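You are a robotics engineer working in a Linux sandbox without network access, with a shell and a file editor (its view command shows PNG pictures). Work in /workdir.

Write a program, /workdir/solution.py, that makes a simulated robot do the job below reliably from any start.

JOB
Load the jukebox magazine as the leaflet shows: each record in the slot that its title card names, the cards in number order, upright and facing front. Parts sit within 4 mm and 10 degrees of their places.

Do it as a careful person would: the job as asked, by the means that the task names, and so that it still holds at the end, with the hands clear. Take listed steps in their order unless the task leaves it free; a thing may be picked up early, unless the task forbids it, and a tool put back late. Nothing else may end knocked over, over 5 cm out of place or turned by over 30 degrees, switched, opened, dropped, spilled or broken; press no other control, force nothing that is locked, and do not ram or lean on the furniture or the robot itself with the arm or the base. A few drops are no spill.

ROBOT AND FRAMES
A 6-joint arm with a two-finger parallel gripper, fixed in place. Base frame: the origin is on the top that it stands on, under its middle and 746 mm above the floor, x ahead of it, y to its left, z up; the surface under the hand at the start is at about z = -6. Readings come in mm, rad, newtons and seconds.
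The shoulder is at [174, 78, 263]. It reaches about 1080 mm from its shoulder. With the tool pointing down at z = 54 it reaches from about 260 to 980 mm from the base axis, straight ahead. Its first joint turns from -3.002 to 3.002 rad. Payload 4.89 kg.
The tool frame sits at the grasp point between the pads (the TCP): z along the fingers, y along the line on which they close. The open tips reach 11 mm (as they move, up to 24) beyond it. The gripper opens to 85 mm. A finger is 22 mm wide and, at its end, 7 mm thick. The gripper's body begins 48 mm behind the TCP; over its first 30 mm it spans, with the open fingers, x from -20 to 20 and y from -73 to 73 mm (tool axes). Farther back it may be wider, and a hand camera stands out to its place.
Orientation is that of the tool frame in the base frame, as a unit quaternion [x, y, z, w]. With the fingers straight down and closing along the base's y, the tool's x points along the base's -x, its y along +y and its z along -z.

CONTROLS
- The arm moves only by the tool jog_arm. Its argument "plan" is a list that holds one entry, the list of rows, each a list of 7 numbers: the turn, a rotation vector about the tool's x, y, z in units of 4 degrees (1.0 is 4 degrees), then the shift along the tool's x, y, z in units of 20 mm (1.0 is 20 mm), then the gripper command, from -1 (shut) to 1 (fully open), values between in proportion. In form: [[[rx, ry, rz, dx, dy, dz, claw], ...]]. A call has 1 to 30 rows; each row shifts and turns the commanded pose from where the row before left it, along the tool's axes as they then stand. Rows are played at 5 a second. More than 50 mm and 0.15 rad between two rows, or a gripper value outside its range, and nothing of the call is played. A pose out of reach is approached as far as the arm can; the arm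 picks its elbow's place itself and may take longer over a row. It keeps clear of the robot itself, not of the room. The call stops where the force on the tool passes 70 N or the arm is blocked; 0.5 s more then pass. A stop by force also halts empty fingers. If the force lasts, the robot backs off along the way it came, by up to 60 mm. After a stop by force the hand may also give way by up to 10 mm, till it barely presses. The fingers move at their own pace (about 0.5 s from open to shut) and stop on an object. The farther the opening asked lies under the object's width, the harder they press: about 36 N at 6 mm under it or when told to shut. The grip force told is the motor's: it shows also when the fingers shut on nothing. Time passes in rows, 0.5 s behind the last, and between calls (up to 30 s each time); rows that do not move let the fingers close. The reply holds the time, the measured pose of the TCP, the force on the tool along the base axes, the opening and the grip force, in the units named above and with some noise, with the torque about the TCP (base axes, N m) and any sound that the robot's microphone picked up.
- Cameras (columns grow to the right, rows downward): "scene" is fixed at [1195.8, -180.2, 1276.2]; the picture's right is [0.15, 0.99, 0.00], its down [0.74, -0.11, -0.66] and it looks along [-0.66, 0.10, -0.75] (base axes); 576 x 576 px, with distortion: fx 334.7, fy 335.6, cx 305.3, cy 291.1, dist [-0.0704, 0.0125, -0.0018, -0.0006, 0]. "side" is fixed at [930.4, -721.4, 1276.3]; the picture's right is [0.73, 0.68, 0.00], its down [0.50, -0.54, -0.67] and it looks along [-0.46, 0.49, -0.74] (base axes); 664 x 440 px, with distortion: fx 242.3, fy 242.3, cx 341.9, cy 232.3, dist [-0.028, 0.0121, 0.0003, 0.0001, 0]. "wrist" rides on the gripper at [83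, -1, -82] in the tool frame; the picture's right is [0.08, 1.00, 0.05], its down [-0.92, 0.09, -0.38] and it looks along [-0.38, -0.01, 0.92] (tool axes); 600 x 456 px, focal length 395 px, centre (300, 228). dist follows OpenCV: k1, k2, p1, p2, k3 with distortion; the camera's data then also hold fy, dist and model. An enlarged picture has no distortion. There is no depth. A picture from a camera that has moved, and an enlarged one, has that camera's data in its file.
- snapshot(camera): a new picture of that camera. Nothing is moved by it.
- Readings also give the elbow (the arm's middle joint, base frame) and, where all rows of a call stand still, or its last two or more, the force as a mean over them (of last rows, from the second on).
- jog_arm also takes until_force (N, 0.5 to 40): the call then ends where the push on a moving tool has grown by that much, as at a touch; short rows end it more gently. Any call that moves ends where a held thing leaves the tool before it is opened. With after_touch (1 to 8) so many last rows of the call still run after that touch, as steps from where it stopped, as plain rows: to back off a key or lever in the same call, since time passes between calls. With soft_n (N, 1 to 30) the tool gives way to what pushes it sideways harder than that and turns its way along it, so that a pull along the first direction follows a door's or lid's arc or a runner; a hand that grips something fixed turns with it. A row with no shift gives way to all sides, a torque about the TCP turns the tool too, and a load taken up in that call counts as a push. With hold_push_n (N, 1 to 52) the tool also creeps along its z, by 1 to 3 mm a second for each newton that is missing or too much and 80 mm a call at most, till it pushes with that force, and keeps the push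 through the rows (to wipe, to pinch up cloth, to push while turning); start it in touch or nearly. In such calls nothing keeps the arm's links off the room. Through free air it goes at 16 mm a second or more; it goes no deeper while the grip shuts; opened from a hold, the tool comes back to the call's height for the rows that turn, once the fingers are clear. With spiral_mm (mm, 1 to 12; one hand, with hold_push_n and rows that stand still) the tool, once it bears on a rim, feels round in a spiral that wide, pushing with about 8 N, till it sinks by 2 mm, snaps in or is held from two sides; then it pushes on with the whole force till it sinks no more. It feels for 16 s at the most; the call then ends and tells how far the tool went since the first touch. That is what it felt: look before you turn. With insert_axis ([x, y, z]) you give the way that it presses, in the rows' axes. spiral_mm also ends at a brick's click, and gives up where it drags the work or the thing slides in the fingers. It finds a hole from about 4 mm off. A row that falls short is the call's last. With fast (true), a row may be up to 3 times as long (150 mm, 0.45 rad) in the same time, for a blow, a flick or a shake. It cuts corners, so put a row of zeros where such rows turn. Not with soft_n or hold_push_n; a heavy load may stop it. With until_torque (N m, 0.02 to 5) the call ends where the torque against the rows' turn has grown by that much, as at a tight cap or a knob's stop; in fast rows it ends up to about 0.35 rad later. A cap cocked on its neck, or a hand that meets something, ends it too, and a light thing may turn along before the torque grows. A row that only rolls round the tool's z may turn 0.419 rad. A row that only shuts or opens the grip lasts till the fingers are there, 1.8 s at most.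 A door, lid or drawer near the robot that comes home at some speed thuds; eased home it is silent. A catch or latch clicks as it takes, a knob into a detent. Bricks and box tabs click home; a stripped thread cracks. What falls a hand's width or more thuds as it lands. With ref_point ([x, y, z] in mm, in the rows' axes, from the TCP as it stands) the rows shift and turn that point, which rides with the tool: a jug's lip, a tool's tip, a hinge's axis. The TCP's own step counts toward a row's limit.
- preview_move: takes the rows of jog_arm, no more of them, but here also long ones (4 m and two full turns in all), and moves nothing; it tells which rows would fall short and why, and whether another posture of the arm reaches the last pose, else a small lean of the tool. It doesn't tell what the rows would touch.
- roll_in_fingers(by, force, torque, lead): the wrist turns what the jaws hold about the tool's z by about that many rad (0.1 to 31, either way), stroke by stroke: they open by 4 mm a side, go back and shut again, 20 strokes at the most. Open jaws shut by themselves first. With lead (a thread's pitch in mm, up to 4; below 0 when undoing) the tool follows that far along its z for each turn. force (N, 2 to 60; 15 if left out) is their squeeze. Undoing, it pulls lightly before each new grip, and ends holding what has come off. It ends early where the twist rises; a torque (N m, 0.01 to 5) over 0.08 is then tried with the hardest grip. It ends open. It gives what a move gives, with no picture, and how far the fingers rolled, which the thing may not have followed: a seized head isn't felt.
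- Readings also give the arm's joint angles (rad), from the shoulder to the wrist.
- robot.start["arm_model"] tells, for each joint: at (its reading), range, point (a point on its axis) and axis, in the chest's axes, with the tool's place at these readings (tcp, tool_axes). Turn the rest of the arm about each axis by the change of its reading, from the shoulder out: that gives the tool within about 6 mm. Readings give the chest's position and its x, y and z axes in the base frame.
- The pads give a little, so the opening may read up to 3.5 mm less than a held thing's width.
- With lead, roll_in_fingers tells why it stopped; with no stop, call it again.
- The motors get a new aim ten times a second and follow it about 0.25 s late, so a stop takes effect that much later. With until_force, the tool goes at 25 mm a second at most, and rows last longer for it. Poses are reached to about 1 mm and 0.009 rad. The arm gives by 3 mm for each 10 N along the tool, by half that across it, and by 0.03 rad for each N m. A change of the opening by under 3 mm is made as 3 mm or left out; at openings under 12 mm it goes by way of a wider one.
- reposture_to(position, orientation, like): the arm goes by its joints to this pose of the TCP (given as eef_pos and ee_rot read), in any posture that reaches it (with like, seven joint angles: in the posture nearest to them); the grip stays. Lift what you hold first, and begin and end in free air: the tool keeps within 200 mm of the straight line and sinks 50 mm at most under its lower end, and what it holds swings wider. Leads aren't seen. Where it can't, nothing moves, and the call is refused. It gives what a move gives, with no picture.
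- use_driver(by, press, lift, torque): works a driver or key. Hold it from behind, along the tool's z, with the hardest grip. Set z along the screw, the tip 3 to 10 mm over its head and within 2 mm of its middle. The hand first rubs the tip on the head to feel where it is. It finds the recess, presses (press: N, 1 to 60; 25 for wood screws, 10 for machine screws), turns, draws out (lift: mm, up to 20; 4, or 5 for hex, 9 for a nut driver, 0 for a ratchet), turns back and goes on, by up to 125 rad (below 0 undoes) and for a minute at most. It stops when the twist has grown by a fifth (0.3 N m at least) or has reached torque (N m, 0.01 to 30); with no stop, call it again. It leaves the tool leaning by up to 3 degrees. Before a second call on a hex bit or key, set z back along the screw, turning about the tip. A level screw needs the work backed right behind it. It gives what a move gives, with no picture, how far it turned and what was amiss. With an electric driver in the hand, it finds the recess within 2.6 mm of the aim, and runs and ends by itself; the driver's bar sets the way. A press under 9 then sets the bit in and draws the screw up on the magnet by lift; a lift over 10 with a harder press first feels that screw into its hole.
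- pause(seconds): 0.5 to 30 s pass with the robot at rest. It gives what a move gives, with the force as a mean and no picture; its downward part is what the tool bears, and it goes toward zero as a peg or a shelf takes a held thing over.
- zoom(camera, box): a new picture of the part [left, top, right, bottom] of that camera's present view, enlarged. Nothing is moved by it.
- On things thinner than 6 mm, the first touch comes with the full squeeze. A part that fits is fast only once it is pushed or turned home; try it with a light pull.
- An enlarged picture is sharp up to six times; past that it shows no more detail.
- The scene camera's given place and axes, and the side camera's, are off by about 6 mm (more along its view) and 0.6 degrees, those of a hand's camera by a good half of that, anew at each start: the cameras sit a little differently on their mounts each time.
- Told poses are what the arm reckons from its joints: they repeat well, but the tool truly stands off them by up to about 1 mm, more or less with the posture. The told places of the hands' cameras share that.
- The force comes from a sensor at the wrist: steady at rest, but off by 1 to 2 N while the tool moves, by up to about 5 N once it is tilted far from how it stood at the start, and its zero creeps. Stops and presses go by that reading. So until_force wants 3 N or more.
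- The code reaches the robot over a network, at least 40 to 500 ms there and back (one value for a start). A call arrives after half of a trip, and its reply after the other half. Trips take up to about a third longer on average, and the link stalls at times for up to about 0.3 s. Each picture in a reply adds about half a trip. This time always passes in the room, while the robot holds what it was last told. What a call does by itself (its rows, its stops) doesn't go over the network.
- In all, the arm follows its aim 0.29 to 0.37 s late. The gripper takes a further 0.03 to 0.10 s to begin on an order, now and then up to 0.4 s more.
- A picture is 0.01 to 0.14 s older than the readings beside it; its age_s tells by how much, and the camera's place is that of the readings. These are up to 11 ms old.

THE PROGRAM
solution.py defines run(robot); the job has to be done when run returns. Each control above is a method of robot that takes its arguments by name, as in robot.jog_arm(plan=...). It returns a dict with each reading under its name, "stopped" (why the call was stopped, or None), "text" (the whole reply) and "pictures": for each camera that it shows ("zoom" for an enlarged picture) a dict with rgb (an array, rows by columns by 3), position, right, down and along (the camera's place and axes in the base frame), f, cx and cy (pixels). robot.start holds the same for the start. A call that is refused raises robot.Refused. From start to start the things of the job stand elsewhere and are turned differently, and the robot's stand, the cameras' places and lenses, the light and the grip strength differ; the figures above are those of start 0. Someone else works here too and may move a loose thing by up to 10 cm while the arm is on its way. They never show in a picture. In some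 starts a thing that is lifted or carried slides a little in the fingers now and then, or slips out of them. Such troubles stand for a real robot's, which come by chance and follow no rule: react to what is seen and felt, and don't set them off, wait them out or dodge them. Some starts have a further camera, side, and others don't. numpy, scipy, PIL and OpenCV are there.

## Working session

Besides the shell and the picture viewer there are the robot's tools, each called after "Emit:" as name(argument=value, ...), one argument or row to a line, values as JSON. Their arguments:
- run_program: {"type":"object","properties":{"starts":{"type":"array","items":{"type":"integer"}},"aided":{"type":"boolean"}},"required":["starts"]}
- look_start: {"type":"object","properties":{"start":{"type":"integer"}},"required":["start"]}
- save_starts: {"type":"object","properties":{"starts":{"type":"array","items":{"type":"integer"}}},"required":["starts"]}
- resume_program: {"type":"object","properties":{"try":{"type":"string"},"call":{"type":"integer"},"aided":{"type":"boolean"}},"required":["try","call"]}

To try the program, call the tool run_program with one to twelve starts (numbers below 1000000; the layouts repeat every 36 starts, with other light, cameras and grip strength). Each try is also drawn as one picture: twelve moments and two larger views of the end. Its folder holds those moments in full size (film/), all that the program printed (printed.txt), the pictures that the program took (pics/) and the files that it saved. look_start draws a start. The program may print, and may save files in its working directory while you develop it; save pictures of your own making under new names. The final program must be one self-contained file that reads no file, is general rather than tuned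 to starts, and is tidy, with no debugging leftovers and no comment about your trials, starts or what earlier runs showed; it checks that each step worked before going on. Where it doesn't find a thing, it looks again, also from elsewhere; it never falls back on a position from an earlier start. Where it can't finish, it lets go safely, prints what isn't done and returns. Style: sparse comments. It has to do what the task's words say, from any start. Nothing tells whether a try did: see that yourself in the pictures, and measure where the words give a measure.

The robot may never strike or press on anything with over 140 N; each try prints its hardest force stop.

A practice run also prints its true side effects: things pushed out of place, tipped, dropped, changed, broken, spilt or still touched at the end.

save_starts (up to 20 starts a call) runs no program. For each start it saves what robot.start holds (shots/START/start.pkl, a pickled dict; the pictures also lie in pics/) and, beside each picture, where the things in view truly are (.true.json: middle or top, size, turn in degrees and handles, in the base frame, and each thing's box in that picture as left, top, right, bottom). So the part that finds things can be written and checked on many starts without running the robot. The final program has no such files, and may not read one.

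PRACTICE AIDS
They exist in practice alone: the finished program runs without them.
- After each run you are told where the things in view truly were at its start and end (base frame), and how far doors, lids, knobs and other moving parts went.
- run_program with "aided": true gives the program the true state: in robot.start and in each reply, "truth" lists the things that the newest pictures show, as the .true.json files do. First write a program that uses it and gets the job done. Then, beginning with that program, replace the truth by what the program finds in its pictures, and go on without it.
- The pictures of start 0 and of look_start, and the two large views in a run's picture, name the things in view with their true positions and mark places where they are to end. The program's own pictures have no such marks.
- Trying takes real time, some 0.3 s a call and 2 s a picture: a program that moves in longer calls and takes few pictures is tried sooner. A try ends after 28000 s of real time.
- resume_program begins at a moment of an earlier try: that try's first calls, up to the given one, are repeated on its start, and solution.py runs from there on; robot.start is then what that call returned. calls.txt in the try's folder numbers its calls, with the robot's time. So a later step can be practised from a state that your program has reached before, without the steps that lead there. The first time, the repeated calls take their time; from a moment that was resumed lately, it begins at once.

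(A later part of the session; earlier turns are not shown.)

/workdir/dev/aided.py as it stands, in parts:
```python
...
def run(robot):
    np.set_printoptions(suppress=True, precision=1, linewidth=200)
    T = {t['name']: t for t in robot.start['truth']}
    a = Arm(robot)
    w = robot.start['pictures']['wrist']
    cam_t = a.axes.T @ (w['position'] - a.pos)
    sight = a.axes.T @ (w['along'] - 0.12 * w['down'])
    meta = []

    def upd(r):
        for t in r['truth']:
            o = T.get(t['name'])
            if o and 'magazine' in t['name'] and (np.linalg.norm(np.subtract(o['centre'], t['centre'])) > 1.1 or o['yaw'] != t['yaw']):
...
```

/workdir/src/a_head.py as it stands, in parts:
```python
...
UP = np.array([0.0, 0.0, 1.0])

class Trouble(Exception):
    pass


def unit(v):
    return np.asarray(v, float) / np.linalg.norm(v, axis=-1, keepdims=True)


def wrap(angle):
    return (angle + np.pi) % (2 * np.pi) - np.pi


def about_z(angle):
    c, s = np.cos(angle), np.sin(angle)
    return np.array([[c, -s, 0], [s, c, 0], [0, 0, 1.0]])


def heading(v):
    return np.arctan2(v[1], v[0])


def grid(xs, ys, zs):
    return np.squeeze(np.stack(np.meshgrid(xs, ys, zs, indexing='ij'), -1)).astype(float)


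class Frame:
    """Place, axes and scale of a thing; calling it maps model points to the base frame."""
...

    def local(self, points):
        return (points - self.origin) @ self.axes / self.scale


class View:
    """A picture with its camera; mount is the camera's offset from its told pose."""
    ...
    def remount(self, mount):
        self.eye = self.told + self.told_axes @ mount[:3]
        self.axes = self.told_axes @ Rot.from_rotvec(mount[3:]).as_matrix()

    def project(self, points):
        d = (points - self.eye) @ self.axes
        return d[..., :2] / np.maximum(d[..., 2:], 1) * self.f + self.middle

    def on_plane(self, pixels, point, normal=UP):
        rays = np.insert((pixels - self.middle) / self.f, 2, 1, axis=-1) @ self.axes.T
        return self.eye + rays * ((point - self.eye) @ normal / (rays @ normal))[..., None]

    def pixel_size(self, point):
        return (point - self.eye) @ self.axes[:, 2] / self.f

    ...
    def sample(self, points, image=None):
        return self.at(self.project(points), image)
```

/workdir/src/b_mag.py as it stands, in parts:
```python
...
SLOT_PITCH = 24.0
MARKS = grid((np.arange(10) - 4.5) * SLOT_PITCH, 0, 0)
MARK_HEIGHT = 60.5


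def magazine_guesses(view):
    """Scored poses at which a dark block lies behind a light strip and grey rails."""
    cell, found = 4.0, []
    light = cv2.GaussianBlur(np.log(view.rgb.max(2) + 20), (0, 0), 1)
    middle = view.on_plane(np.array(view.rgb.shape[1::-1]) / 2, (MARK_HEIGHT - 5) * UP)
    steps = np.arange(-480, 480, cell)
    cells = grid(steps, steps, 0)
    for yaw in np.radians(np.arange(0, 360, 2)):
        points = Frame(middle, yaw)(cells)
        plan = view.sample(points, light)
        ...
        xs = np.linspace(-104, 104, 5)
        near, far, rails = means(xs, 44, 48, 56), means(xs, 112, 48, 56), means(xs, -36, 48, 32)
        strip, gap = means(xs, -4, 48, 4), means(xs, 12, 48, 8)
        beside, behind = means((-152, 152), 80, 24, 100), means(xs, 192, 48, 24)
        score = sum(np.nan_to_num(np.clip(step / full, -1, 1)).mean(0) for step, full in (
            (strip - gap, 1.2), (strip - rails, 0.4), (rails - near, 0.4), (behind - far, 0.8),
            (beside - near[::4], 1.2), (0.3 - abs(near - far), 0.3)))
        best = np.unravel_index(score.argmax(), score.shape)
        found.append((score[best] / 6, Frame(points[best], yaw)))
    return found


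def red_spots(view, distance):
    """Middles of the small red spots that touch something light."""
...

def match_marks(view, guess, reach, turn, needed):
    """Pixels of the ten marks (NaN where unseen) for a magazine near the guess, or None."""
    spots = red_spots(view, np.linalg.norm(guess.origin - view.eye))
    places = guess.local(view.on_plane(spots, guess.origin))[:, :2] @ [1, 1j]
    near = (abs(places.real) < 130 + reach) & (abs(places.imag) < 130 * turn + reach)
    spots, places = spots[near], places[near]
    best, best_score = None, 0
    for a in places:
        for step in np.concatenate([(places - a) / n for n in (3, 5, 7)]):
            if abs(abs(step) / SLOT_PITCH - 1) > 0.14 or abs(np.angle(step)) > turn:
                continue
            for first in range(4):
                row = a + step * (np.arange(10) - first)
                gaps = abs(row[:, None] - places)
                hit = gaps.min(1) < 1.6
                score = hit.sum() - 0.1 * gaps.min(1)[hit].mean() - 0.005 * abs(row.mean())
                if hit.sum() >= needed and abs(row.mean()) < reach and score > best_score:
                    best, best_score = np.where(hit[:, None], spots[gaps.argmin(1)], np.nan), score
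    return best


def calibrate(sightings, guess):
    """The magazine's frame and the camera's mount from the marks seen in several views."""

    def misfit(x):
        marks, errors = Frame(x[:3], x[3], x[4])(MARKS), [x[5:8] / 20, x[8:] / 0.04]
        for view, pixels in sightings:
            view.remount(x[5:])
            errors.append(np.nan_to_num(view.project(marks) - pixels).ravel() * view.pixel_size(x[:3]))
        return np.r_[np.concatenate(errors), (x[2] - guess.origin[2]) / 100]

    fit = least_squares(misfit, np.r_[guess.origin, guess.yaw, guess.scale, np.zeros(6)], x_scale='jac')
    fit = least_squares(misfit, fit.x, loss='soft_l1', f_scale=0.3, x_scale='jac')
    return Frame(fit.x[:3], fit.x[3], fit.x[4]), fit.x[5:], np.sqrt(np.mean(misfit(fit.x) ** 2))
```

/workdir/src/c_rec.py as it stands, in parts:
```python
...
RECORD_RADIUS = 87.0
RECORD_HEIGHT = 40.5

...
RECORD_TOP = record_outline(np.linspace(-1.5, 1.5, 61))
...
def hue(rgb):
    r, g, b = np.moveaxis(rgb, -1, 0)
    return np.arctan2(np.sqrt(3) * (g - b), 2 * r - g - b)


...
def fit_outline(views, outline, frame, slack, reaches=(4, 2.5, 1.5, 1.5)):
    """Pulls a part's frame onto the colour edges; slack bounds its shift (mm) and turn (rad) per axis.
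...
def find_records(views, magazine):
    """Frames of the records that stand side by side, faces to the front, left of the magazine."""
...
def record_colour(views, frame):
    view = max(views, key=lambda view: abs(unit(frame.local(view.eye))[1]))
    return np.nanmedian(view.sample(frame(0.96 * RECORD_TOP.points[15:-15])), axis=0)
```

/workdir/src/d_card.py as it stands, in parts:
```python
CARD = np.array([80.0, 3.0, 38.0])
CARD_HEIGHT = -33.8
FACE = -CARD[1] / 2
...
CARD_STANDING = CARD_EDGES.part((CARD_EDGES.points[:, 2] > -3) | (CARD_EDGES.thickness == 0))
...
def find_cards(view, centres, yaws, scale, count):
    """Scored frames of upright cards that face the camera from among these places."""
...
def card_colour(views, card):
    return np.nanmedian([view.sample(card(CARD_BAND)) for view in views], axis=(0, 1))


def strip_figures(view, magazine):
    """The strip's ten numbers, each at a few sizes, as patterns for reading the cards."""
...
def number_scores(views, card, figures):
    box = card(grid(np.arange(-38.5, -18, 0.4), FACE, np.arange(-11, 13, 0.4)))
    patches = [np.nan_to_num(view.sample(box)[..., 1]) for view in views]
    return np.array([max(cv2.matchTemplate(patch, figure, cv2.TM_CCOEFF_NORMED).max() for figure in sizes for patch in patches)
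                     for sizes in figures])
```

```bash
cd /workdir && python3 - <<'EOF'
s=open('src/a_head.py').read()
s=s.replace('''class Trouble(Exception):
    pass
''','''class Trouble(Exception):
    """A step did not work."""


class Slipped(Trouble):
    """The held part has left the fingers."""
''').replace('''    def local(self, points):
        return (points - self.origin) @ self.axes / self.scale
''','''    def __add__(self, shift):
        return Frame(self.origin + shift, self.axes, self.scale)

    def at_height(self, z):
        return self + (z - self.origin[2]) * UP

    def local(self, points):
        return (points - self.origin) @ self.axes / self.scale
''')
open('src/a_head.py','w').write(s)
s=open('src/b_mag.py').read()
s=s.replace('MARK_HEIGHT = 60.5','MARK_HEIGHT = 60.0')
s=s.replace('''def magazine_guesses(view):
    """Scored poses at which a dark block lies behind a light strip and grey rails."""''','''def guess_magazine(view):
    """Score and frame of the best place where a dark block lies behind a light strip and grey rails."""''').replace('''Frame(points[best], yaw)))
    return found''','''Frame(points[best], yaw)))
    return max(found, key=lambda entry: entry[0])''')
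s=s[:s.index('def match_marks')]+'''def match_marks(view, guess, reach, turn, needed):
    """Pixels of the ten marks (NaN where unseen) for a magazine near the guess, or None."""
    spots = red_spots(view, view.f * view.pixel_size(guess.origin))
    places = guess.local(view.on_plane(spots, guess.origin))[:, :2] @ [1, 1j]
    near = (abs(places.real) < 130 + reach) & (abs(places.imag) < 130 * turn + reach)
    spots, places = spots[near], places[near]
    best, best_score = None, 0
    for place in places:
        for step in np.concatenate([(places - place) / n for n in range(1, 10)]):
            if abs(abs(step) / SLOT_PITCH - 1) > 0.14 or abs(np.angle(step)) > turn:
                continue
            for first in range(11 - needed):
                row = place + step * (np.arange(10) - first)
                gaps = abs(row[:, None] - places)
                hit = gaps.min(1) < 1.6
                shift = abs((row - MARKS[:, 0])[hit].mean())
                score = hit.sum() - 0.1 * gaps.min(1)[hit].mean() - 0.005 * shift
                if hit.sum() >= needed and shift < reach and score > best_score:
                    best, best_score = np.where(hit[:, None], spots[gaps.argmin(1)], np.nan), score
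    return best


def calibrate(sightings, guess, table):
    """The magazine's frame, the camera's mount and the misfit (mm), from the marks seen in several views."""

    def magazine(x):
        return Frame([x[0], x[1], table + MARK_HEIGHT * x[3]], x[2], x[3])

    def misfit(x):
        marks, errors = magazine(x)(MARKS), [x[4:7] / 20, x[7:] / 0.04]
        for view, pixels in sightings:
            view.remount(x[4:])
            errors.append(np.nan_to_num(view.project(marks) - pixels).ravel() * view.pixel_size(guess.origin))
        return np.concatenate(errors)

    x = least_squares(misfit, np.r_[guess.origin[:2], guess.yaw, guess.scale, np.zeros(6)], x_scale='jac').x
    x = least_squares(misfit, x, loss='soft_l1', f_scale=0.3, x_scale='jac').x
    return magazine(x), x[4:], np.sqrt(np.mean(misfit(x) ** 2))


def refit_magazine(view, pixels, old):
    seen = np.isfinite(pixels[:, 0])
    places, xs = old.local(view.on_plane(pixels[seen], old.origin)), MARKS[seen, 0]
    turn = heading((xs - xs.mean()) @ places)
    if abs(turn) * np.ptp(xs) < 1:
        turn *= (np.ptp(xs) / 300) ** 2
    new = Frame(old(places.mean(0)), old.yaw + turn, old.scale)
    return Frame(new(-xs.mean(), 0, 0), new.axes, old.scale)

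'''
open('src/b_mag.py','w').write(s)
s=open('src/c_rec.py').read().replace('RECORD_HEIGHT = 40.5','RECORD_HEIGHT = 41.0');open('src/c_rec.py','w').write(s)
s=open('src/d_card.py').read().replace('CARD_HEIGHT = -33.8','CARD_HEIGHT = -33.3');open('src/d_card.py','w').write(s)
EOF
cat > src/m_arm.py <<'EOF'

TIP = 24.0  # how far the shut fingers reach beyond the TCP


def tool_axes(head, pitch=0.0, roll=0.0):
    """Fingers down, with the camera toward head; pitch leans the wrist to the camera's side."""
    return Rot.from_euler('ZYX', [head, pitch, np.pi + roll]).as_matrix()


def face_grasp(part, x, z, lean=0.0):
    """Tool pose with the fingertips on the two faces of a part, at this point of it."""
    axes = part.axes @ tool_axes(0, lean)
    return Frame(part(x, 0, z) - TIP * axes[:, 2], axes)


class Arm:
    def __init__(self, robot):
        self.robot = robot
        self.claw, self.held_width = 1.0, 0.0
        self.pivot = np.array(robot.start['arm_model']['point'][0], float)
        self.read(robot.start)
        self.aim = self.pose

    def read(self, reply):
        self.pose = Frame(reply['eef_pos'], Rot.from_quat(reply['ee_rot']).as_matrix())
        self.force = np.array(reply.get('mean force', reply['contact_force']), float)
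        self.width, self.stopped = reply['grip_width'], reply.get('stopped')
        if self.held_width and (self.width < 0.4 * self.held_width or 'left the tool' in str(self.stopped)):
            self.held_width, self.aim = 0.0, self.pose
            raise Slipped('it slipped out of the fingers')

    def easy_head(self, place):
        """The heading at which the last joint is in the middle of its range."""
        d = place - self.pivot
        return np.pi + heading(d) - np.arcsin(min(1, 135 / np.hypot(d[0], d[1])))

    def coordinates(self, pose):
        head, pitch, roll = Rot.from_matrix(pose.axes * [1, -1, -1]).as_euler('ZYX')
        easy = self.easy_head(pose(0, 0, -242))
        return np.r_[pose.origin, easy + wrap(head - easy), pitch, roll]

    def travel(self, *stops, step=45.0, **options):
        """Goes through the poses in straight lines; tells whether the last was reached."""
        poses, here = [], self.coordinates(self.aim)
        for there in map(self.coordinates, stops):
            way = there - here
            count = int(np.ceil(max(np.linalg.norm(way[:3]) / step, np.linalg.norm(way[3:]) / 0.12, 1)))
            poses += [Frame(p[:3], tool_axes(*p[3:])) for p in np.linspace(here, there, count + 1)[1:]]
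            here = there
        for first in range(0, len(poses), 30):
            rows = []
            for pose in poses[first:first + 30]:
                turn = Rot.from_matrix(self.aim.axes.T @ pose.axes).as_rotvec(degrees=True)
                rows.append([*turn / 4, *self.aim.local(pose.origin) / 20, self.claw])
                self.aim = pose
            self.read(self.robot.jog_arm(plan=[np.array(rows).tolist()], **options))
            twist = Rot.from_matrix(self.aim.axes.T @ self.pose.axes).magnitude()
            if self.stopped or np.linalg.norm(self.pose.origin - self.aim.origin) > 5 or twist > 0.04:
                self.aim = self.pose
                return False
        return True

    def move(self, *stops, **options):
        if not self.travel(*stops, **options):
            raise Trouble(f'the arm did not get there ({self.stopped or "out of reach"})')

    def rest(self):
        self.read(self.robot.pause(seconds=0.5))
        return self.force

    def settle(self):
        """Rests in free air and takes the arm's standing error into account from here on."""
        self.rest()
        twist = Rot.from_matrix(self.aim.axes.T @ self.pose.axes).as_rotvec()
        self.aim = Frame((self.aim.origin + self.pose.origin) / 2, self.aim.axes @ Rot.from_rotvec(twist / 2).as_matrix())
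        return self.force

    def touch(self, limit):
        """Feels its way toward a pose until something is met."""
        if self.travel(limit, step=1.5, until_force=4) or not self.stopped:
            raise Trouble('nothing was felt where something should be')
        return self.pose

    def open(self, opening):
        self.claw, self.held_width = opening / 42.5 - 1, 0.0
        self.read(self.robot.jog_arm(plan=[[[0] * 6 + [self.claw]]]))

    def take(self, width):
        self.open(max(width - 8, 0))
        if not max(0.4 * width, width - 4.5) < self.width < width + 2:
            raise Trouble('the fingers did not close on it')
        self.held_width = self.width

EOF
cat > src/p_job.py <<'EOF'

COLOURS = {'red': 0.0, 'orange': 0.33, 'yellow': 0.78, 'green': 2.1, 'blue': -2.35, 'purple': -1.45}


def likeness(rgb, colour):
    """1 where a pixel has about this hue and is not greyish."""
    rgb = np.nan_to_num(rgb)
    vivid = np.ptp(rgb, axis=-1) / (rgb.max(-1) + 10)
    return np.clip(vivid / 0.15 - 1.3, 0, 1) * np.clip(3 - abs(wrap(hue(rgb) - hue(colour))) / 0.2, 0, 1)


class Part:
    def __init__(self, kind, frame, colour):
        self.frame, self.home, self.colour = frame, frame, colour
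        self.name = min(COLOURS, key=lambda name: abs(wrap(COLOURS[name] - hue(colour)))) + ' ' + kind
        self.number = self.place = None
        self.done = False


class Eyes:
    def __init__(self, robot, arm):
        self.robot, self.arm, self.mount = robot, arm, np.zeros(6)
        view = View(robot.start['pictures']['wrist'], self.mount)
        self.camera = Frame(arm.pose.local(view.eye), arm.pose.axes.T @ view.axes)
        self.f, self.size = view.f, np.array(view.rgb.shape[1::-1])

    def picture(self, target=None, span=None):
        """A picture from where the hand is, enlarged to span mm around the target."""
        self.arm.settle()
        middle = half = self.size / 2
        if span:
            d = self.camera.local(self.arm.pose.local(target))
            half = half * min(1, span * self.f / d[2] / self.size[1])
            middle = np.clip(middle + d[:2] / d[2] * self.f, half, self.size - half)
        reply = self.robot.zoom(camera='wrist', box=np.r_[middle - half, middle + half].tolist())
        return View(reply['pictures']['zoom'], self.mount)

    def look(self, eye, target, head, span=None):
        sight, d = self.camera.axes @ [0, -0.12, 1], (target - eye) @ about_z(head)
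        axes = tool_axes(head, np.arctan2(-d[0], -d[2]) - np.arctan2(-sight[0], sight[2]))
        if not self.arm.travel(Frame(eye - axes @ self.camera.origin, axes)) and self.arm.stopped:
            raise Trouble(f'the arm was stopped ({self.arm.stopped})')
        return self.picture(target, span)


class Job:
    def __init__(self, robot):
        self.arm = Arm(robot)
        self.eyes = Eyes(robot, self.arm)
        self.magazine = self.table = self.figures = None
        self.records, self.cards = [], []

    def look(self, frame, eye, target, head, span=None):
        """Looks from and at points (mm) of a frame, with the hand turned by head degrees from it."""
        level = Frame(frame.origin, frame.yaw)
        return self.eyes.look(level(eye), level(target), level.yaw + np.radians(head), span)

    def rise(self, height):
        if self.arm.pose.origin[2] < height:
            self.arm.move(self.arm.aim.at_height(height), step=30)

    def find_magazine(self):
        side, doubtful = np.sign(heading(self.arm.pose.origin) + 0.3), []
        for radius, azimuth in [(640, 0.6), (640, 0), (640, -0.6), (520, -1.2), (520, -0.3), (520, 0.3), (520, 1.2)]:
            self.rise(420)
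            spot = about_z(side * azimuth - 0.3) @ [radius, 0, 0]
            score, guess = guess_magazine(self.eyes.look(spot + 570 * UP, spot, heading(spot) + 0.15))
            if score <= 0.75:
                doubtful.append((score, guess))
            elif self.measure_magazine(guess):
                return
        for _, guess in sorted(doubtful, key=lambda entry: -entry[0])[:2]:
            self.rise(420)
            if self.measure_magazine(guess_magazine(self.look(guess, (0, -60, 480), (0, 40, 0), -90))[1]):
                return
        raise Trouble('the magazine was not found')

    def measure_magazine(self, guess):
        sightings = []
        for eye, head, span in [((-60, -90, 340), -112, 240), ((0, -90, 330), 90, 240), ((90, -100, 290), 0, 280), ((30, -210, 240), -82, 230)]:
            view = self.look(guess, eye, (0, 0, 0), head, span)
            pixels = match_marks(view, guess, 10 if sightings else 60, 0.2, 7 if sightings else 10)
            if pixels is not None:
                sightings.append((view, pixels))
                guess = refit_magazine(view, pixels, guess)
            elif not sightings and head == 90:
                return False
        if len(sightings) < 3:
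            return False
        if self.table is None:
            self.table = self.feel_table(Frame(guess(60, -130, 0), tool_axes(guess.yaw - 1.4)))
        self.magazine, self.eyes.mount, misfit = calibrate(sightings, guess, self.table)
        self.figures = strip_figures(sightings[-1][0], self.magazine)
        return misfit < 0.5

    def feel_table(self, pose):
        self.arm.open(0)
        self.arm.move(pose.at_height(150), pose.at_height(TIP + 20), step=25)
        height = self.arm.touch(pose.at_height(TIP - 30)).origin[2] - TIP
        self.arm.move(pose.at_height(150))
        self.arm.open(85)
        return height

    def survey_cards(self):
        magazine, scale = self.magazine, self.magazine.scale
        area = magazine(grid(np.arange(150, 450, 2.0), np.arange(-200, 300, 1.5), CARD_HEIGHT))
        yaws, scores = magazine.yaw + np.radians(np.arange(-42, 43, 3)), []
        for eye, head, behind in [((280, -210, 270), -85, 0), ((330, -120, 330), -60, 0), ((300, 220, 360), 90, np.pi)]:
            view = self.look(magazine, eye, (280, 30, -30), head, 360)
            new = [frame for frame, score in find_cards(view, area, yaws + behind, scale, 6) if score > 0.7
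                   and all(np.linalg.norm(frame.origin - card.frame.origin) > 25 for card in self.cards)]
            if new:
                middle = Frame(np.mean([frame.origin for frame in new], 0), new[0].yaw)
                views = [self.look(middle, (110, -170, 310), (0, 0, 0), -50, 230),
                         self.look(middle, (-40, -230, 290), (0, 0, 0), -95, 200)]
                for frame in new:
                    frame, support = fit_outline(views, CARD_STANDING, frame, [3, 3, 1, 0.03, 0.01, 0.03], (2, 1.5, 1))
                    if support > 0.55:
                        self.cards.append(Part('card', frame, card_colour(views, frame)))
                        scores.append(number_scores(views, frame, self.figures))
            if len(self.cards) >= 6:
                break
        if len(self.cards) != 6:
            raise Trouble(f'{len(self.cards)} title cards were found instead of six')
        for card, score, slot in zip(self.cards, scores, linear_sum_assignment(scores, maximize=True)[1]):
            if score[slot] < 0.5:
                raise Trouble(f'the number on the {card.name} cannot be read')
            card.number = slot + 1
        self.cards.sort(key=lambda card: card.number)
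        for card, pocket in zip(self.cards, POCKETS):
            card.place = Frame(pocket, 0.0)

    def see_rack(self, shift):
        views = [self.look(self.magazine, (-50, shift - 110, 350), (-270, shift + 20, 60), -30, 430),
                 self.look(self.magazine, (-50, shift + 100, 350), (-270, shift + 20, 60), 20, 430)]
        return [Part('record', frame, record_colour(views, frame))
                for frame, support in find_records(views, self.magazine) if support > 0.5]

    def survey_records(self):
        for shift in (0, -70, 40):
            found = self.see_rack(shift)
            if len(found) == len(self.cards):
                break
        else:
            raise Trouble(f'{len(found)} records were found instead of six')
        gaps = [[wrap(hue(card.colour) - hue(record.colour)) ** 2 for record in found] for card in self.cards]
        self.records = [found[i] for i in linear_sum_assignment(gaps)[1]]
        for record, card in zip(self.records, self.cards):
            record.name, record.number = card.name.replace('card', 'record'), card.number
            record.place = Frame(MARKS[card.number - 1] + [0, 85.8, RECORD_HEIGHT], -np.pi / 2)

    def seat(self, part):
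        return Frame(self.magazine(part.place.origin), self.magazine.axes @ part.place.axes, self.magazine.scale)

    def follow_magazine(self, view):
        """Updates the magazine's place from a picture; tells whether the picture shows it."""
        for reach, turn, needed in [(130, 0.6, 10), (5, 0.04, 3)]:
            pixels = match_marks(view, self.magazine, reach, turn, needed)
            if pixels is not None:
                self.magazine = refit_magazine(view, pixels, self.magazine)
                return True
        return False

    def refind_magazine(self):
        self.rise(self.magazine(0, 0, 310)[2])
        for x in (0, 70, -70):
            if self.follow_magazine(self.look(self.magazine, (x, -190, 400), (x, 0, 0), -90, 340)):
                return
            score, guess = guess_magazine(self.look(self.magazine, (x, -60, 480), (x, 40, 0), -90))
            if score > 0.6:
                self.magazine = Frame(guess.origin, guess.yaw, self.magazine.scale).at_height(self.magazine.origin[2])
        raise Trouble('the magazine was not found again')

    def see_magazine(self, eye, target, head, span):
        view = self.look(self.magazine, eye, target, head, span)
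        if self.follow_magazine(view):
            return view
        self.refind_magazine()
        return self.look(self.magazine, eye, target, head, span)

    def lower(self, seat, margin):
        """Lowers the held part until it bears within margin of its seat, stepping aside as a chamfer pushes it."""
        free = self.arm.settle()
        for _ in range(5):
            height = self.arm.touch(seat + -6 * UP).origin[2]
            if height - seat.origin[2] < margin:
                return True
            self.arm.move(self.arm.aim + -2 * UP)
            push = (self.arm.rest() - free) * [1, 1, 0]
            if np.linalg.norm(push) < 0.5:
                break
            seat += unit(push)
            self.arm.move(seat.at_height(height + 5))
        return False

    def record_grasp(self, frame):
        lean, radius = 0.35, RECORD_RADIUS - 32 / frame.scale
        return face_grasp(frame, radius * np.sin(lean), radius * np.cos(lean), lean)

    def load_record(self, record):
        arm, grasp = self.arm, self.record_grasp(record.frame)
        arm.open(24)
        arm.move(grasp + -90 * grasp.axes[:, 2])
        rim = self.eyes.picture().sample(record.frame(RECORD_TOP.points[28:50, None] + grid(0, np.arange(-3, 3.1, 0.5), 0)))
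        if likeness(rim, record.colour).max(1).mean() < 0.4:
            raise Trouble('it is no longer where it was')
        arm.move(grasp + -42 * grasp.axes[:, 2])
        arm.move(grasp, step=5, until_force=8)
        arm.take(2.0)
        high = grasp + 2 * RECORD_RADIUS * record.frame.scale * UP + record.frame.axes @ [35, 0, 25]
        arm.move(grasp + 75 * UP, step=15)
        over = Frame(self.magazine(record.place.origin[0] / 2, -30, 0), tool_axes(self.magazine.yaw - np.pi / 2, 0.05))
        arm.move(high, over.at_height(high.origin[2]), step=40)
        if not self.follow_magazine(self.eyes.picture(self.magazine.origin, 260)):
            self.refind_magazine()
        seat = self.record_grasp(self.seat(record))
        arm.move(seat.at_height(high.origin[2]), seat + 85 * UP, step=30)
        arm.travel(seat + 30 * UP, step=4, until_force=5)
        if not self.lower(seat, 32):
            raise Trouble('it does not go into its slot')
        arm.open(9)
        arm.move(arm.aim + -45 * seat.axes[:, 2], step=15)

    def check_record(self, record):
        x = record.place.origin[0]
        self.rise(self.magazine(0, 0, 200)[2])
        self.arm.open(85)
        view = self.see_magazine((x / 2 + 130, -130, 320), (x / 2, 40, 50), -50, 300)
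        seat = self.seat(record)
        frame, support = fit_outline([view], RECORD_TOP, seat, [5, 0.2, 5, 0.005, 1e-4, 0.005])
        record.frame = frame
        record.done = support > 0.5 and np.linalg.norm(frame.origin - seat.origin) < 3.5

    def card_grasp(self, card, frame):
        """Takes the card where the hand, which is wider than the rails, will come down between two records."""
        offsets = np.arange(-20, 21)
        taken = np.array([record.place.origin[0] for record in self.records])
        room = abs(card.place.origin[0] + offsets[:, None] - taken).min(1)
        offset = offsets[(np.minimum(room, 24) - 0.01 * abs(offsets)).argmax()]
        return face_grasp(frame, offset, CARD[2] / 2 - 16 / frame.scale)

    def held_offset(self, view, card):
        """How far the held card's near end is from where the grasp should have it, along and across the card."""
        seat = self.seat(card)
        corner = self.card_grasp(card, seat).local(seat(CARD[0] / 2, 0, -CARD[2] / 2))
        xs, ys = np.arange(-12, 12, 0.2), np.arange(-4, 4.1, 0.2)
        like = likeness(view.sample(self.arm.pose(corner + grid(xs, ys, 0))), card.colour)
        width = like.sum(1) * 0.2
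        end = np.cumsum(np.minimum(width, 2.4) - 1.2).argmax()
        profile = like[max(end - 25, 0):end + 1].sum(0) + 1e-6
        return np.array([xs[end], profile @ ys / profile.sum(), 0])

    def load_card(self, card):
        arm, grasp = self.arm, self.card_grasp(card, card.frame)
        arm.open(20)
        arm.move(grasp.at_height(self.magazine(0, 0, 190)[2]), grasp + 45 * UP)
        edge = self.eyes.picture().sample(card.frame(grid(np.arange(0, 38, 2), np.arange(-3, 3.1, 0.5), CARD[2] / 2)))
        if likeness(edge, card.colour).max(1).mean() < 0.4:
            raise Trouble('it is no longer where it was')
        arm.move(grasp + 22 * UP)
        arm.move(grasp, step=4, until_force=8)
        arm.take(3.0)
        arm.move(grasp + 24 * UP, step=8)
        height = self.magazine(0, 0, 53)[2] + 8
        station = Frame(self.magazine(30, -125, 80), tool_axes(self.magazine.yaw, 0, 0.27))
        out = Frame(self.magazine(max(self.magazine.local(grasp.origin)[0], 200), -125, 0), tool_axes(self.magazine.yaw))
        arm.move(grasp.at_height(height), out.at_height(height), station, step=35)
        if not self.follow_magazine(self.eyes.picture()):
            self.refind_magazine()
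        seat = self.card_grasp(card, self.seat(card))
        arm.move(seat.at_height(height + 60) + self.magazine.axes @ [0, -50, 0], seat.at_height(height + 60), step=30)
        arm.move(seat.at_height(height), step=15)
        view = self.eyes.picture()
        self.follow_magazine(view)
        offset = self.held_offset(view, card)
        seat = self.card_grasp(card, self.seat(card)) + arm.pose.axes @ -offset * (abs(offset[0]) < 2.5)
        arm.travel(seat + 15 * UP, step=4, until_force=5)
        if not self.lower(seat, 2.5):
            print('not seated')
        arm.open(10)
        arm.move(arm.aim + 20 * UP, step=7)

    def check_card(self, card):
        x, y, _ = card.place.origin
        self.rise(self.magazine(0, 0, 170)[2])
        self.arm.open(85)
        view = self.see_magazine((x / 2 + 110, -190, 240), (x / 2, -25, -10), -55, 200)
        seat = self.seat(card)
        frame, support = fit_outline([view], CARD_STANDING, seat, [3, 3, 0.3, 0.2, 0.02, 0.02], (2.5, 2, 1.5, 1))
        card.frame = frame
        card.done = support > 0.5 and np.linalg.norm(frame.origin - seat.origin) < 3 and abs(frame.axes[2, 1]) < 0.13

    def run(self):
        self.find_magazine()
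        self.survey_cards()
        self.survey_records()
        for parts, load, check in [(self.records, self.load_record, self.check_record), (self.cards, self.load_card, self.check_card)]:
            for part in parts:
                try:
                    load(part)
                    check(part)
                except Trouble as trouble:
                    print(part.name, trouble)
                    self.lost(part)

    def lost(self, part):
        here = Frame(self.arm.pose.at_height(self.table).origin, self.magazine.yaw)
        self.arm.open(10)
        self.rise(300)
        self.arm.open(85)
        self.look(here, (60, 0, 420), (0, 0, 0), 0, 400)
        self.look(here, (0, -160, 400), (0, 0, 0), -90, 400)


def run(robot):
    Job(robot).run()
EOF
cat > dev/wrap.py <<'EOF'


# ---- development wrapper: logging only ----
import builtins, json, sys, traceback
np.set_printoptions(suppress=True, precision=1, linewidth=220)
class G: T = {}; meta = []; clock = 0; job = None
def log(*a):
    with open('log.txt', 'a') as f: builtins.print('%6.1f' % G.clock, *a, file=f)
def print(*a):
    log('PRINT', *a)
def callers():
    out, f = [], sys._getframe(2)
    while f:
        n = f.f_code.co_name
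        if f.f_globals is globals() and n not in ('inner', 'run', 'call', 'picture', 'look', '<listcomp>'): out.append(n)
        f = f.f_back
    return '/'.join(out[::-1])
def tname(p): return p.name.replace('card', 'title card')
def tmag():
    m = G.T.get('record magazine')
    if not m: return G.job.magazine
    s = (m['size'][0] + m['size'][1]) / (271 + 234.2); yaw = np.radians(m['yaw'])
    if G.job.magazine is not None and abs(wrap(G.job.magazine.yaw - yaw)) < 0.015: yaw = G.job.magazine.yaw
    return Frame(np.array(m['centre']) + about_z(yaw) @ [0, -40.2 * s, 28.3 * s], yaw, s)
class Spy:
    def __init__(self, robot):
        self._r = robot; self.start = {k: v for k, v in robot.start.items() if k != 'truth'}; self.Refused = robot.Refused
        self._note(robot.start)
    def _note(self, r):
        G.clock = r.get('clock', G.clock)
        for t in r.get('truth', []):
            o = G.T.get(t['name'])
            if o and ('magazine' in t['name']) and np.linalg.norm(np.subtract(o['centre'], t['centre'])) > 1.8: log('MOVED', t['name'], o['centre'], t['centre'])
            G.T[t['name']] = t
    def __getattr__(self, name):
        def call(**k):
            r = getattr(self._r, name)(**k); self._note(r)
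            if name in ('zoom', 'snapshot'):
                j = G.job; M = j.magazine
                G.meta.append(dict(tag=callers(), part=getattr(G, 'part', ''), pos=j.arm.pose.origin.tolist(), axes=j.arm.pose.axes.tolist(), truth=dict(G.T), mount=j.eyes.mount.tolist(), table=j.table,
                                   mag=M and [*M.origin, M.yaw, M.scale], parts={p.name: [p.colour.tolist(), p.frame.origin.tolist(), p.frame.axes.tolist(), p.home.origin.tolist(), p.home.axes.tolist()] for p in j.records + j.cards}))
            if r.get('stopped') and 'until_force' not in k: log('STOP', callers(), r['stopped'])
            for l in r['text'].split('\n'):
                if 'sound' in l.lower() or 'thud' in l: log('SOUND', l)
            return {k: v for k, v in r.items() if k != 'truth'}
        return call
def hook(owner, name, after, before=None):
    d = owner if isinstance(owner, dict) else None
    if (name not in d) if d else not hasattr(owner, name): return
    f = d[name] if d else getattr(owner, name)
    def inner(*a, **k):
        if before: before(*a, **k)
        r = f(*a, **k)
        try: after(r, *a, **k)
        except Exception as e: log('hook failed', name, repr(e))
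        return r
    if d: d[name] = inner
    else: setattr(owner, name, inner)
def true_of(p):
    t = G.T.get(tname(p))
    return t and (np.array(t['centre']), t['tilt'], t['yaw'])
def state(p):
    t, M = true_of(p), tmag()
    return t and f'true {M.local(t[0]) - p.place.origin} tilt {t[1]} yaw {np.degrees(wrap(np.radians(t[2]) - M.yaw)):.0f}'
def where(p):
    t, M = true_of(p), tmag()
    return t and f'at {M.local(t[0])} home{p.home.local(t[0])} tilt {t[1]} yaw {np.degrees(wrap(np.radians(t[2]) - M.yaw)):.0f}'
def setpart(j, p, *a, **k): G.part = p.name; G.p = p
def inhand():
    t = true_of(G.p)
    return t and f'inhand {G.job.arm.pose.local(t[0])} tilt {t[1]}'
g = globals()
hook(g, 'guess_magazine', lambda r, v: log('guess %.2f' % r[0], r[1].origin))
hook(g, 'calibrate', lambda r, *a: log('calib', tmag().local(r[0].origin) if 'record magazine' in G.T else '', 's %.3f' % r[0].scale, r[1][:3], np.degrees(r[1][3:]), 'rms %.2f' % r[2], 'table %.1f' % a[2], G.T.get('record magazine', {}).get('foot_top_z')))
hook(g, 'refit_magazine', lambda r, v, p, o: log('  refit', callers().split('/')[0], np.isfinite(p[:, 0]).sum(), o.local(r.origin)[:2], '%.2f' % np.degrees(r.yaw - o.yaw)))
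def _fit(r, *a, **k): G.support = r[1]
hook(g, 'fit_outline', _fit)
def _survey(parts):
    for p in parts:
        t = true_of(p); log('found', p.name, p.number, t and p.frame.local(t[0]), p.colour)
hook(Job, 'survey_cards', lambda r, j: _survey(j.cards))
hook(Job, 'survey_records', lambda r, j: _survey(j.records))
for _n in ('load_record', 'load_card'): hook(Job, _n, lambda *a: None, lambda j, p: (setpart(j, p), log('LOAD', p.name)))
def _check(r, j, p, *a):
    s = j.seat(p); log('CHECK', p.name, p.done, 'sup %.2f' % G.support, (p.frame.origin - s.origin) @ j.magazine.axes, Rot.from_matrix(s.axes.T @ p.frame.axes).as_rotvec(degrees=True), state(p))
for _n in ('check_record', 'check_card'): hook(Job, _n, _check)
hook(Job, 'held_offset', lambda r, j, v, c: log('  held', r[:2], inhand(), 'want', j.card_grasp(c, j.seat(c)).local(j.seat(c).origin)))
hook(Job, 'follow_magazine', lambda r, *a: r or log('  NOT FOLLOWED', callers()))
def _lower(j, seat, *a): G.seat = seat
hook(Job, 'lower', lambda r, j, seat, *a: log('  lowered', r, (j.arm.pose.origin - seat.origin) @ j.magazine.axes, inhand()), _lower)
hook(Arm, 'rest', lambda r, a: callers().endswith('lower') and log('  press', (a.pose.origin - G.seat.origin) @ G.job.magazine.axes, (r - G.free) @ G.job.magazine.axes))
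hook(Arm, 'settle', lambda r, a: setattr(G, 'free', r))
hook(Arm, 'take', lambda r, a, *w: log('  took', a.width, inhand()))
hook(Job, 'lost', lambda r, j, p: log('LOST', p.name, where(p)), lambda j, p: log('  hand at', j.magazine.local(j.arm.pose.origin)))
hook(Job, '__init__', lambda r, j, robot: None, lambda j, robot: setattr(G, 'job', j))
_run = run
def run(robot):
    try: _run(Spy(robot))
    except Exception: log('CRASH', traceback.format_exc())
    for p in G.job.records + G.job.cards:
        if p.place is not None: log('FINAL', p.name, p.done, state(p))
    json.dump(G.meta, open('meta.json', 'w'))
EOF
python3 - <<'EOF'
s=open('/workdir/src/b_mag.py').read()
s=s.replace("MARK_HEIGHT = 60.0\n","MARK_HEIGHT = 60.0\nPOCKETS = [(x, y, z) for y, z in ((-26.0, -7.6), (-66.0, -31.5)) for x in (-88, 0, 88)]\n")
open('/workdir/src/b_mag.py','w').write(s)
EOF
cat > dev/build.sh <<'EOF'
#!/bin/bash
# build.sh [extra files appended]
cd /workdir; cat src/[a-y]_*.py "$@" > solution.py; python3 -c "import solution" && wc -l solution.py
EOF
chmod +x dev/build.sh; dev/build.sh dev/wrap.py
```

```text
904 solution.py
```

Emit:
run_program(
  starts=[8,5,21],
  aided=true,
)

```text
start 8: the program ran to its end; ended at 599 s after 334 calls; force stops 0; side effects: none; picture: runs/011_start8/film.png
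truly, at the start (base frame, mm): red record middle [809.0, 156.0, 88.0], turned 176.0 degrees; red title card middle [313.0, 193.0, 19.0], turned 176.0 degrees; yellow record middle [843.0, 265.0, 88.0], turned 176.0 degrees; yellow title card middle [223.0, 301.0, 19.0], turned 176.0 degrees; green record middle [786.0, 83.0, 88.0], turned 176.0 degrees; green title card middle [316.0, 244.0, 19.0], turned 176.0 degrees; blue record middle [820.0, 192.0, 88.0], turned 176.0 degrees; blue title card middle [217.0, 199.0, 19.0], turned 176.0 degrees; orange record middle [797.0, 119.0, 88.0], turned 176.0 degrees; orange title card middle [220.0, 250.0, 19.0], turned 176.0 degrees; purple record middle [832.0, 228.0, 88.0], turned 176.0 degrees; purple title card middle [319.0, 295.0, 19.0], turned 176.0 degrees; magazine leaflet middle [571.0, -129.0, 128.0], turned 171.0 degrees
truly, at the end (base frame, mm): red record middle [635.0, 146.0, 88.0], turned 78.0 degrees; red title card middle [640.0, 251.0, 43.0], turned 168.0 degrees; yellow record middle [596.0, 154.0, 88.0], turned 78.0 degrees; yellow title card middle [560.0, 268.0, 43.0], turned 168.0 degrees; green record middle [571.0, 159.0, 88.0], turned 78.0 degrees; green title card middle [326.0, 254.0, 9.0], turned -180.0 degrees; blue record middle [528.0, 168.0, 88.0], turned 78.0 degrees; blue title card middle [217.0, 199.0, 19.0], turned 176.0 degrees; orange record middle [485.0, 177.0, 88.0], turned 78.0 degrees; orange title card middle [568.0, 303.0, 21.0], turned 168.0 degrees; purple record middle [440.0, 187.0, 88.0], turned 78.0 degrees; purple title card middle [487.0, 320.0, 21.0], turned 168.0 degrees; record magazine middle [548.0, 207.0, 24.0], turned 168.0 degrees

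start 5: the program ran to its end; ended at 586 s after 349 calls; force stops 0; side effects: none; picture: runs/011_start5/film.png
truly, at the start (base frame, mm): red record middle [744.0, -330.0, 97.0], turned 133.0 degrees; red title card middle [408.0, 33.0, 24.0], turned 133.0 degrees; yellow record middle [849.0, -271.0, 97.0], turned 133.0 degrees; yellow title card middle [417.0, 181.0, 24.0], turned 133.0 degrees; green record middle [673.0, -370.0, 97.0], turned 133.0 degrees; green title card middle [447.0, 70.0, 24.0], turned 133.0 degrees; blue record middle [779.0, -310.0, 97.0], turned 133.0 degrees; blue title card middle [339.0, 107.0, 24.0], turned 133.0 degrees; orange record middle [708.0, -350.0, 97.0], turned 133.0 degrees; orange title card middle [378.0, 144.0, 24.0], turned 133.0 degrees; purple record middle [814.0, -291.0, 97.0], turned 133.0 degrees; purple title card middle [486.0, 107.0, 24.0], turned 133.0 degrees
truly, at the end (base frame, mm): red record middle [614.0, -229.0, 97.0], turned 43.0 degrees; red title card middle [680.0, -141.0, 50.0], turned 133.0 degrees; yellow record middle [584.0, -196.0, 97.0], turned 43.0 degrees; yellow title card middle [622.0, -77.0, 50.0], turned 133.0 degrees; green record middle [566.0, -178.0, 97.0], turned 43.0 degrees; green title card middle [562.0, -14.0, 50.0], turned 133.0 degrees; blue record middle [535.0, -144.0, 97.0], turned 43.0 degrees; blue title card middle [708.0, -112.0, 26.0], turned 133.0 degrees; orange record middle [502.0, -109.0, 97.0], turned 43.0 degrees; orange title card middle [650.0, -50.0, 26.0], turned 133.0 degrees; purple record middle [470.0, -75.0, 97.0], turned 43.0 degrees; purple title card middle [591.0, 11.0, 26.0], turned 133.0 degrees; record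 magazine middle [574.0, -121.0, 29.0], turned 133.0 degrees; magazine leaflet middle [323.0, -222.0, 133.0], turned 135.0 degrees

start 21: the program ran to its end; ended at 603 s after 378 calls; force stops 0; side effects: none; picture: runs/011_start21/film.png
truly, at the start (base frame, mm): red record middle [768.0, -393.0, 98.0], turned 130.0 degrees; red title card middle [456.0, -15.0, 20.0], turned 130.0 degrees; yellow record middle [885.0, -336.0, 98.0], turned 130.0 degrees; yellow title card middle [475.0, 144.0, 20.0], turned 130.0 degrees; green record middle [688.0, -431.0, 98.0], turned 130.0 degrees; green title card middle [501.0, 23.0, 20.0], turned 130.0 degrees; blue record middle [807.0, -374.0, 98.0], turned 130.0 degrees; blue title card middle [386.0, 70.0, 20.0], turned 130.0 degrees; orange record middle [728.0, -412.0, 98.0], turned 130.0 degrees; orange title card middle [431.0, 107.0, 20.0], turned 130.0 degrees; purple record middle [846.0, -355.0, 98.0], turned 130.0 degrees; purple title card middle [545.0, 60.0, 20.0], turned 130.0 degrees
truly, at the end (base frame, mm): red record middle [620.0, -297.0, 98.0], turned 28.0 degrees; red title card middle [718.0, -222.0, 47.0], turned 118.0 degrees; yellow record middle [598.0, -254.0, 98.0], turned 28.0 degrees; yellow title card middle [672.0, -142.0, 47.0], turned 118.0 degrees; green record middle [584.0, -228.0, 98.0], turned 28.0 degrees; green title card middle [627.0, -56.0, 53.0], turned 117.0 degrees; blue record middle [562.0, -187.0, 98.0], turned 28.0 degrees; blue title card middle [737.0, -210.0, 10.0], turned 118.0 degrees; orange record middle [538.0, -140.0, 98.0], turned 28.0 degrees; orange title card middle [709.0, -122.0, 22.0], turned 118.0 degrees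; purple record middle [514.0, -95.0, 98.0], turned 28.0 degrees; purple title card middle [665.0, -39.0, 22.0], turned 118.0 degrees; record magazine middle [610.0, -174.0, 25.0], turned 118.0 degrees
```

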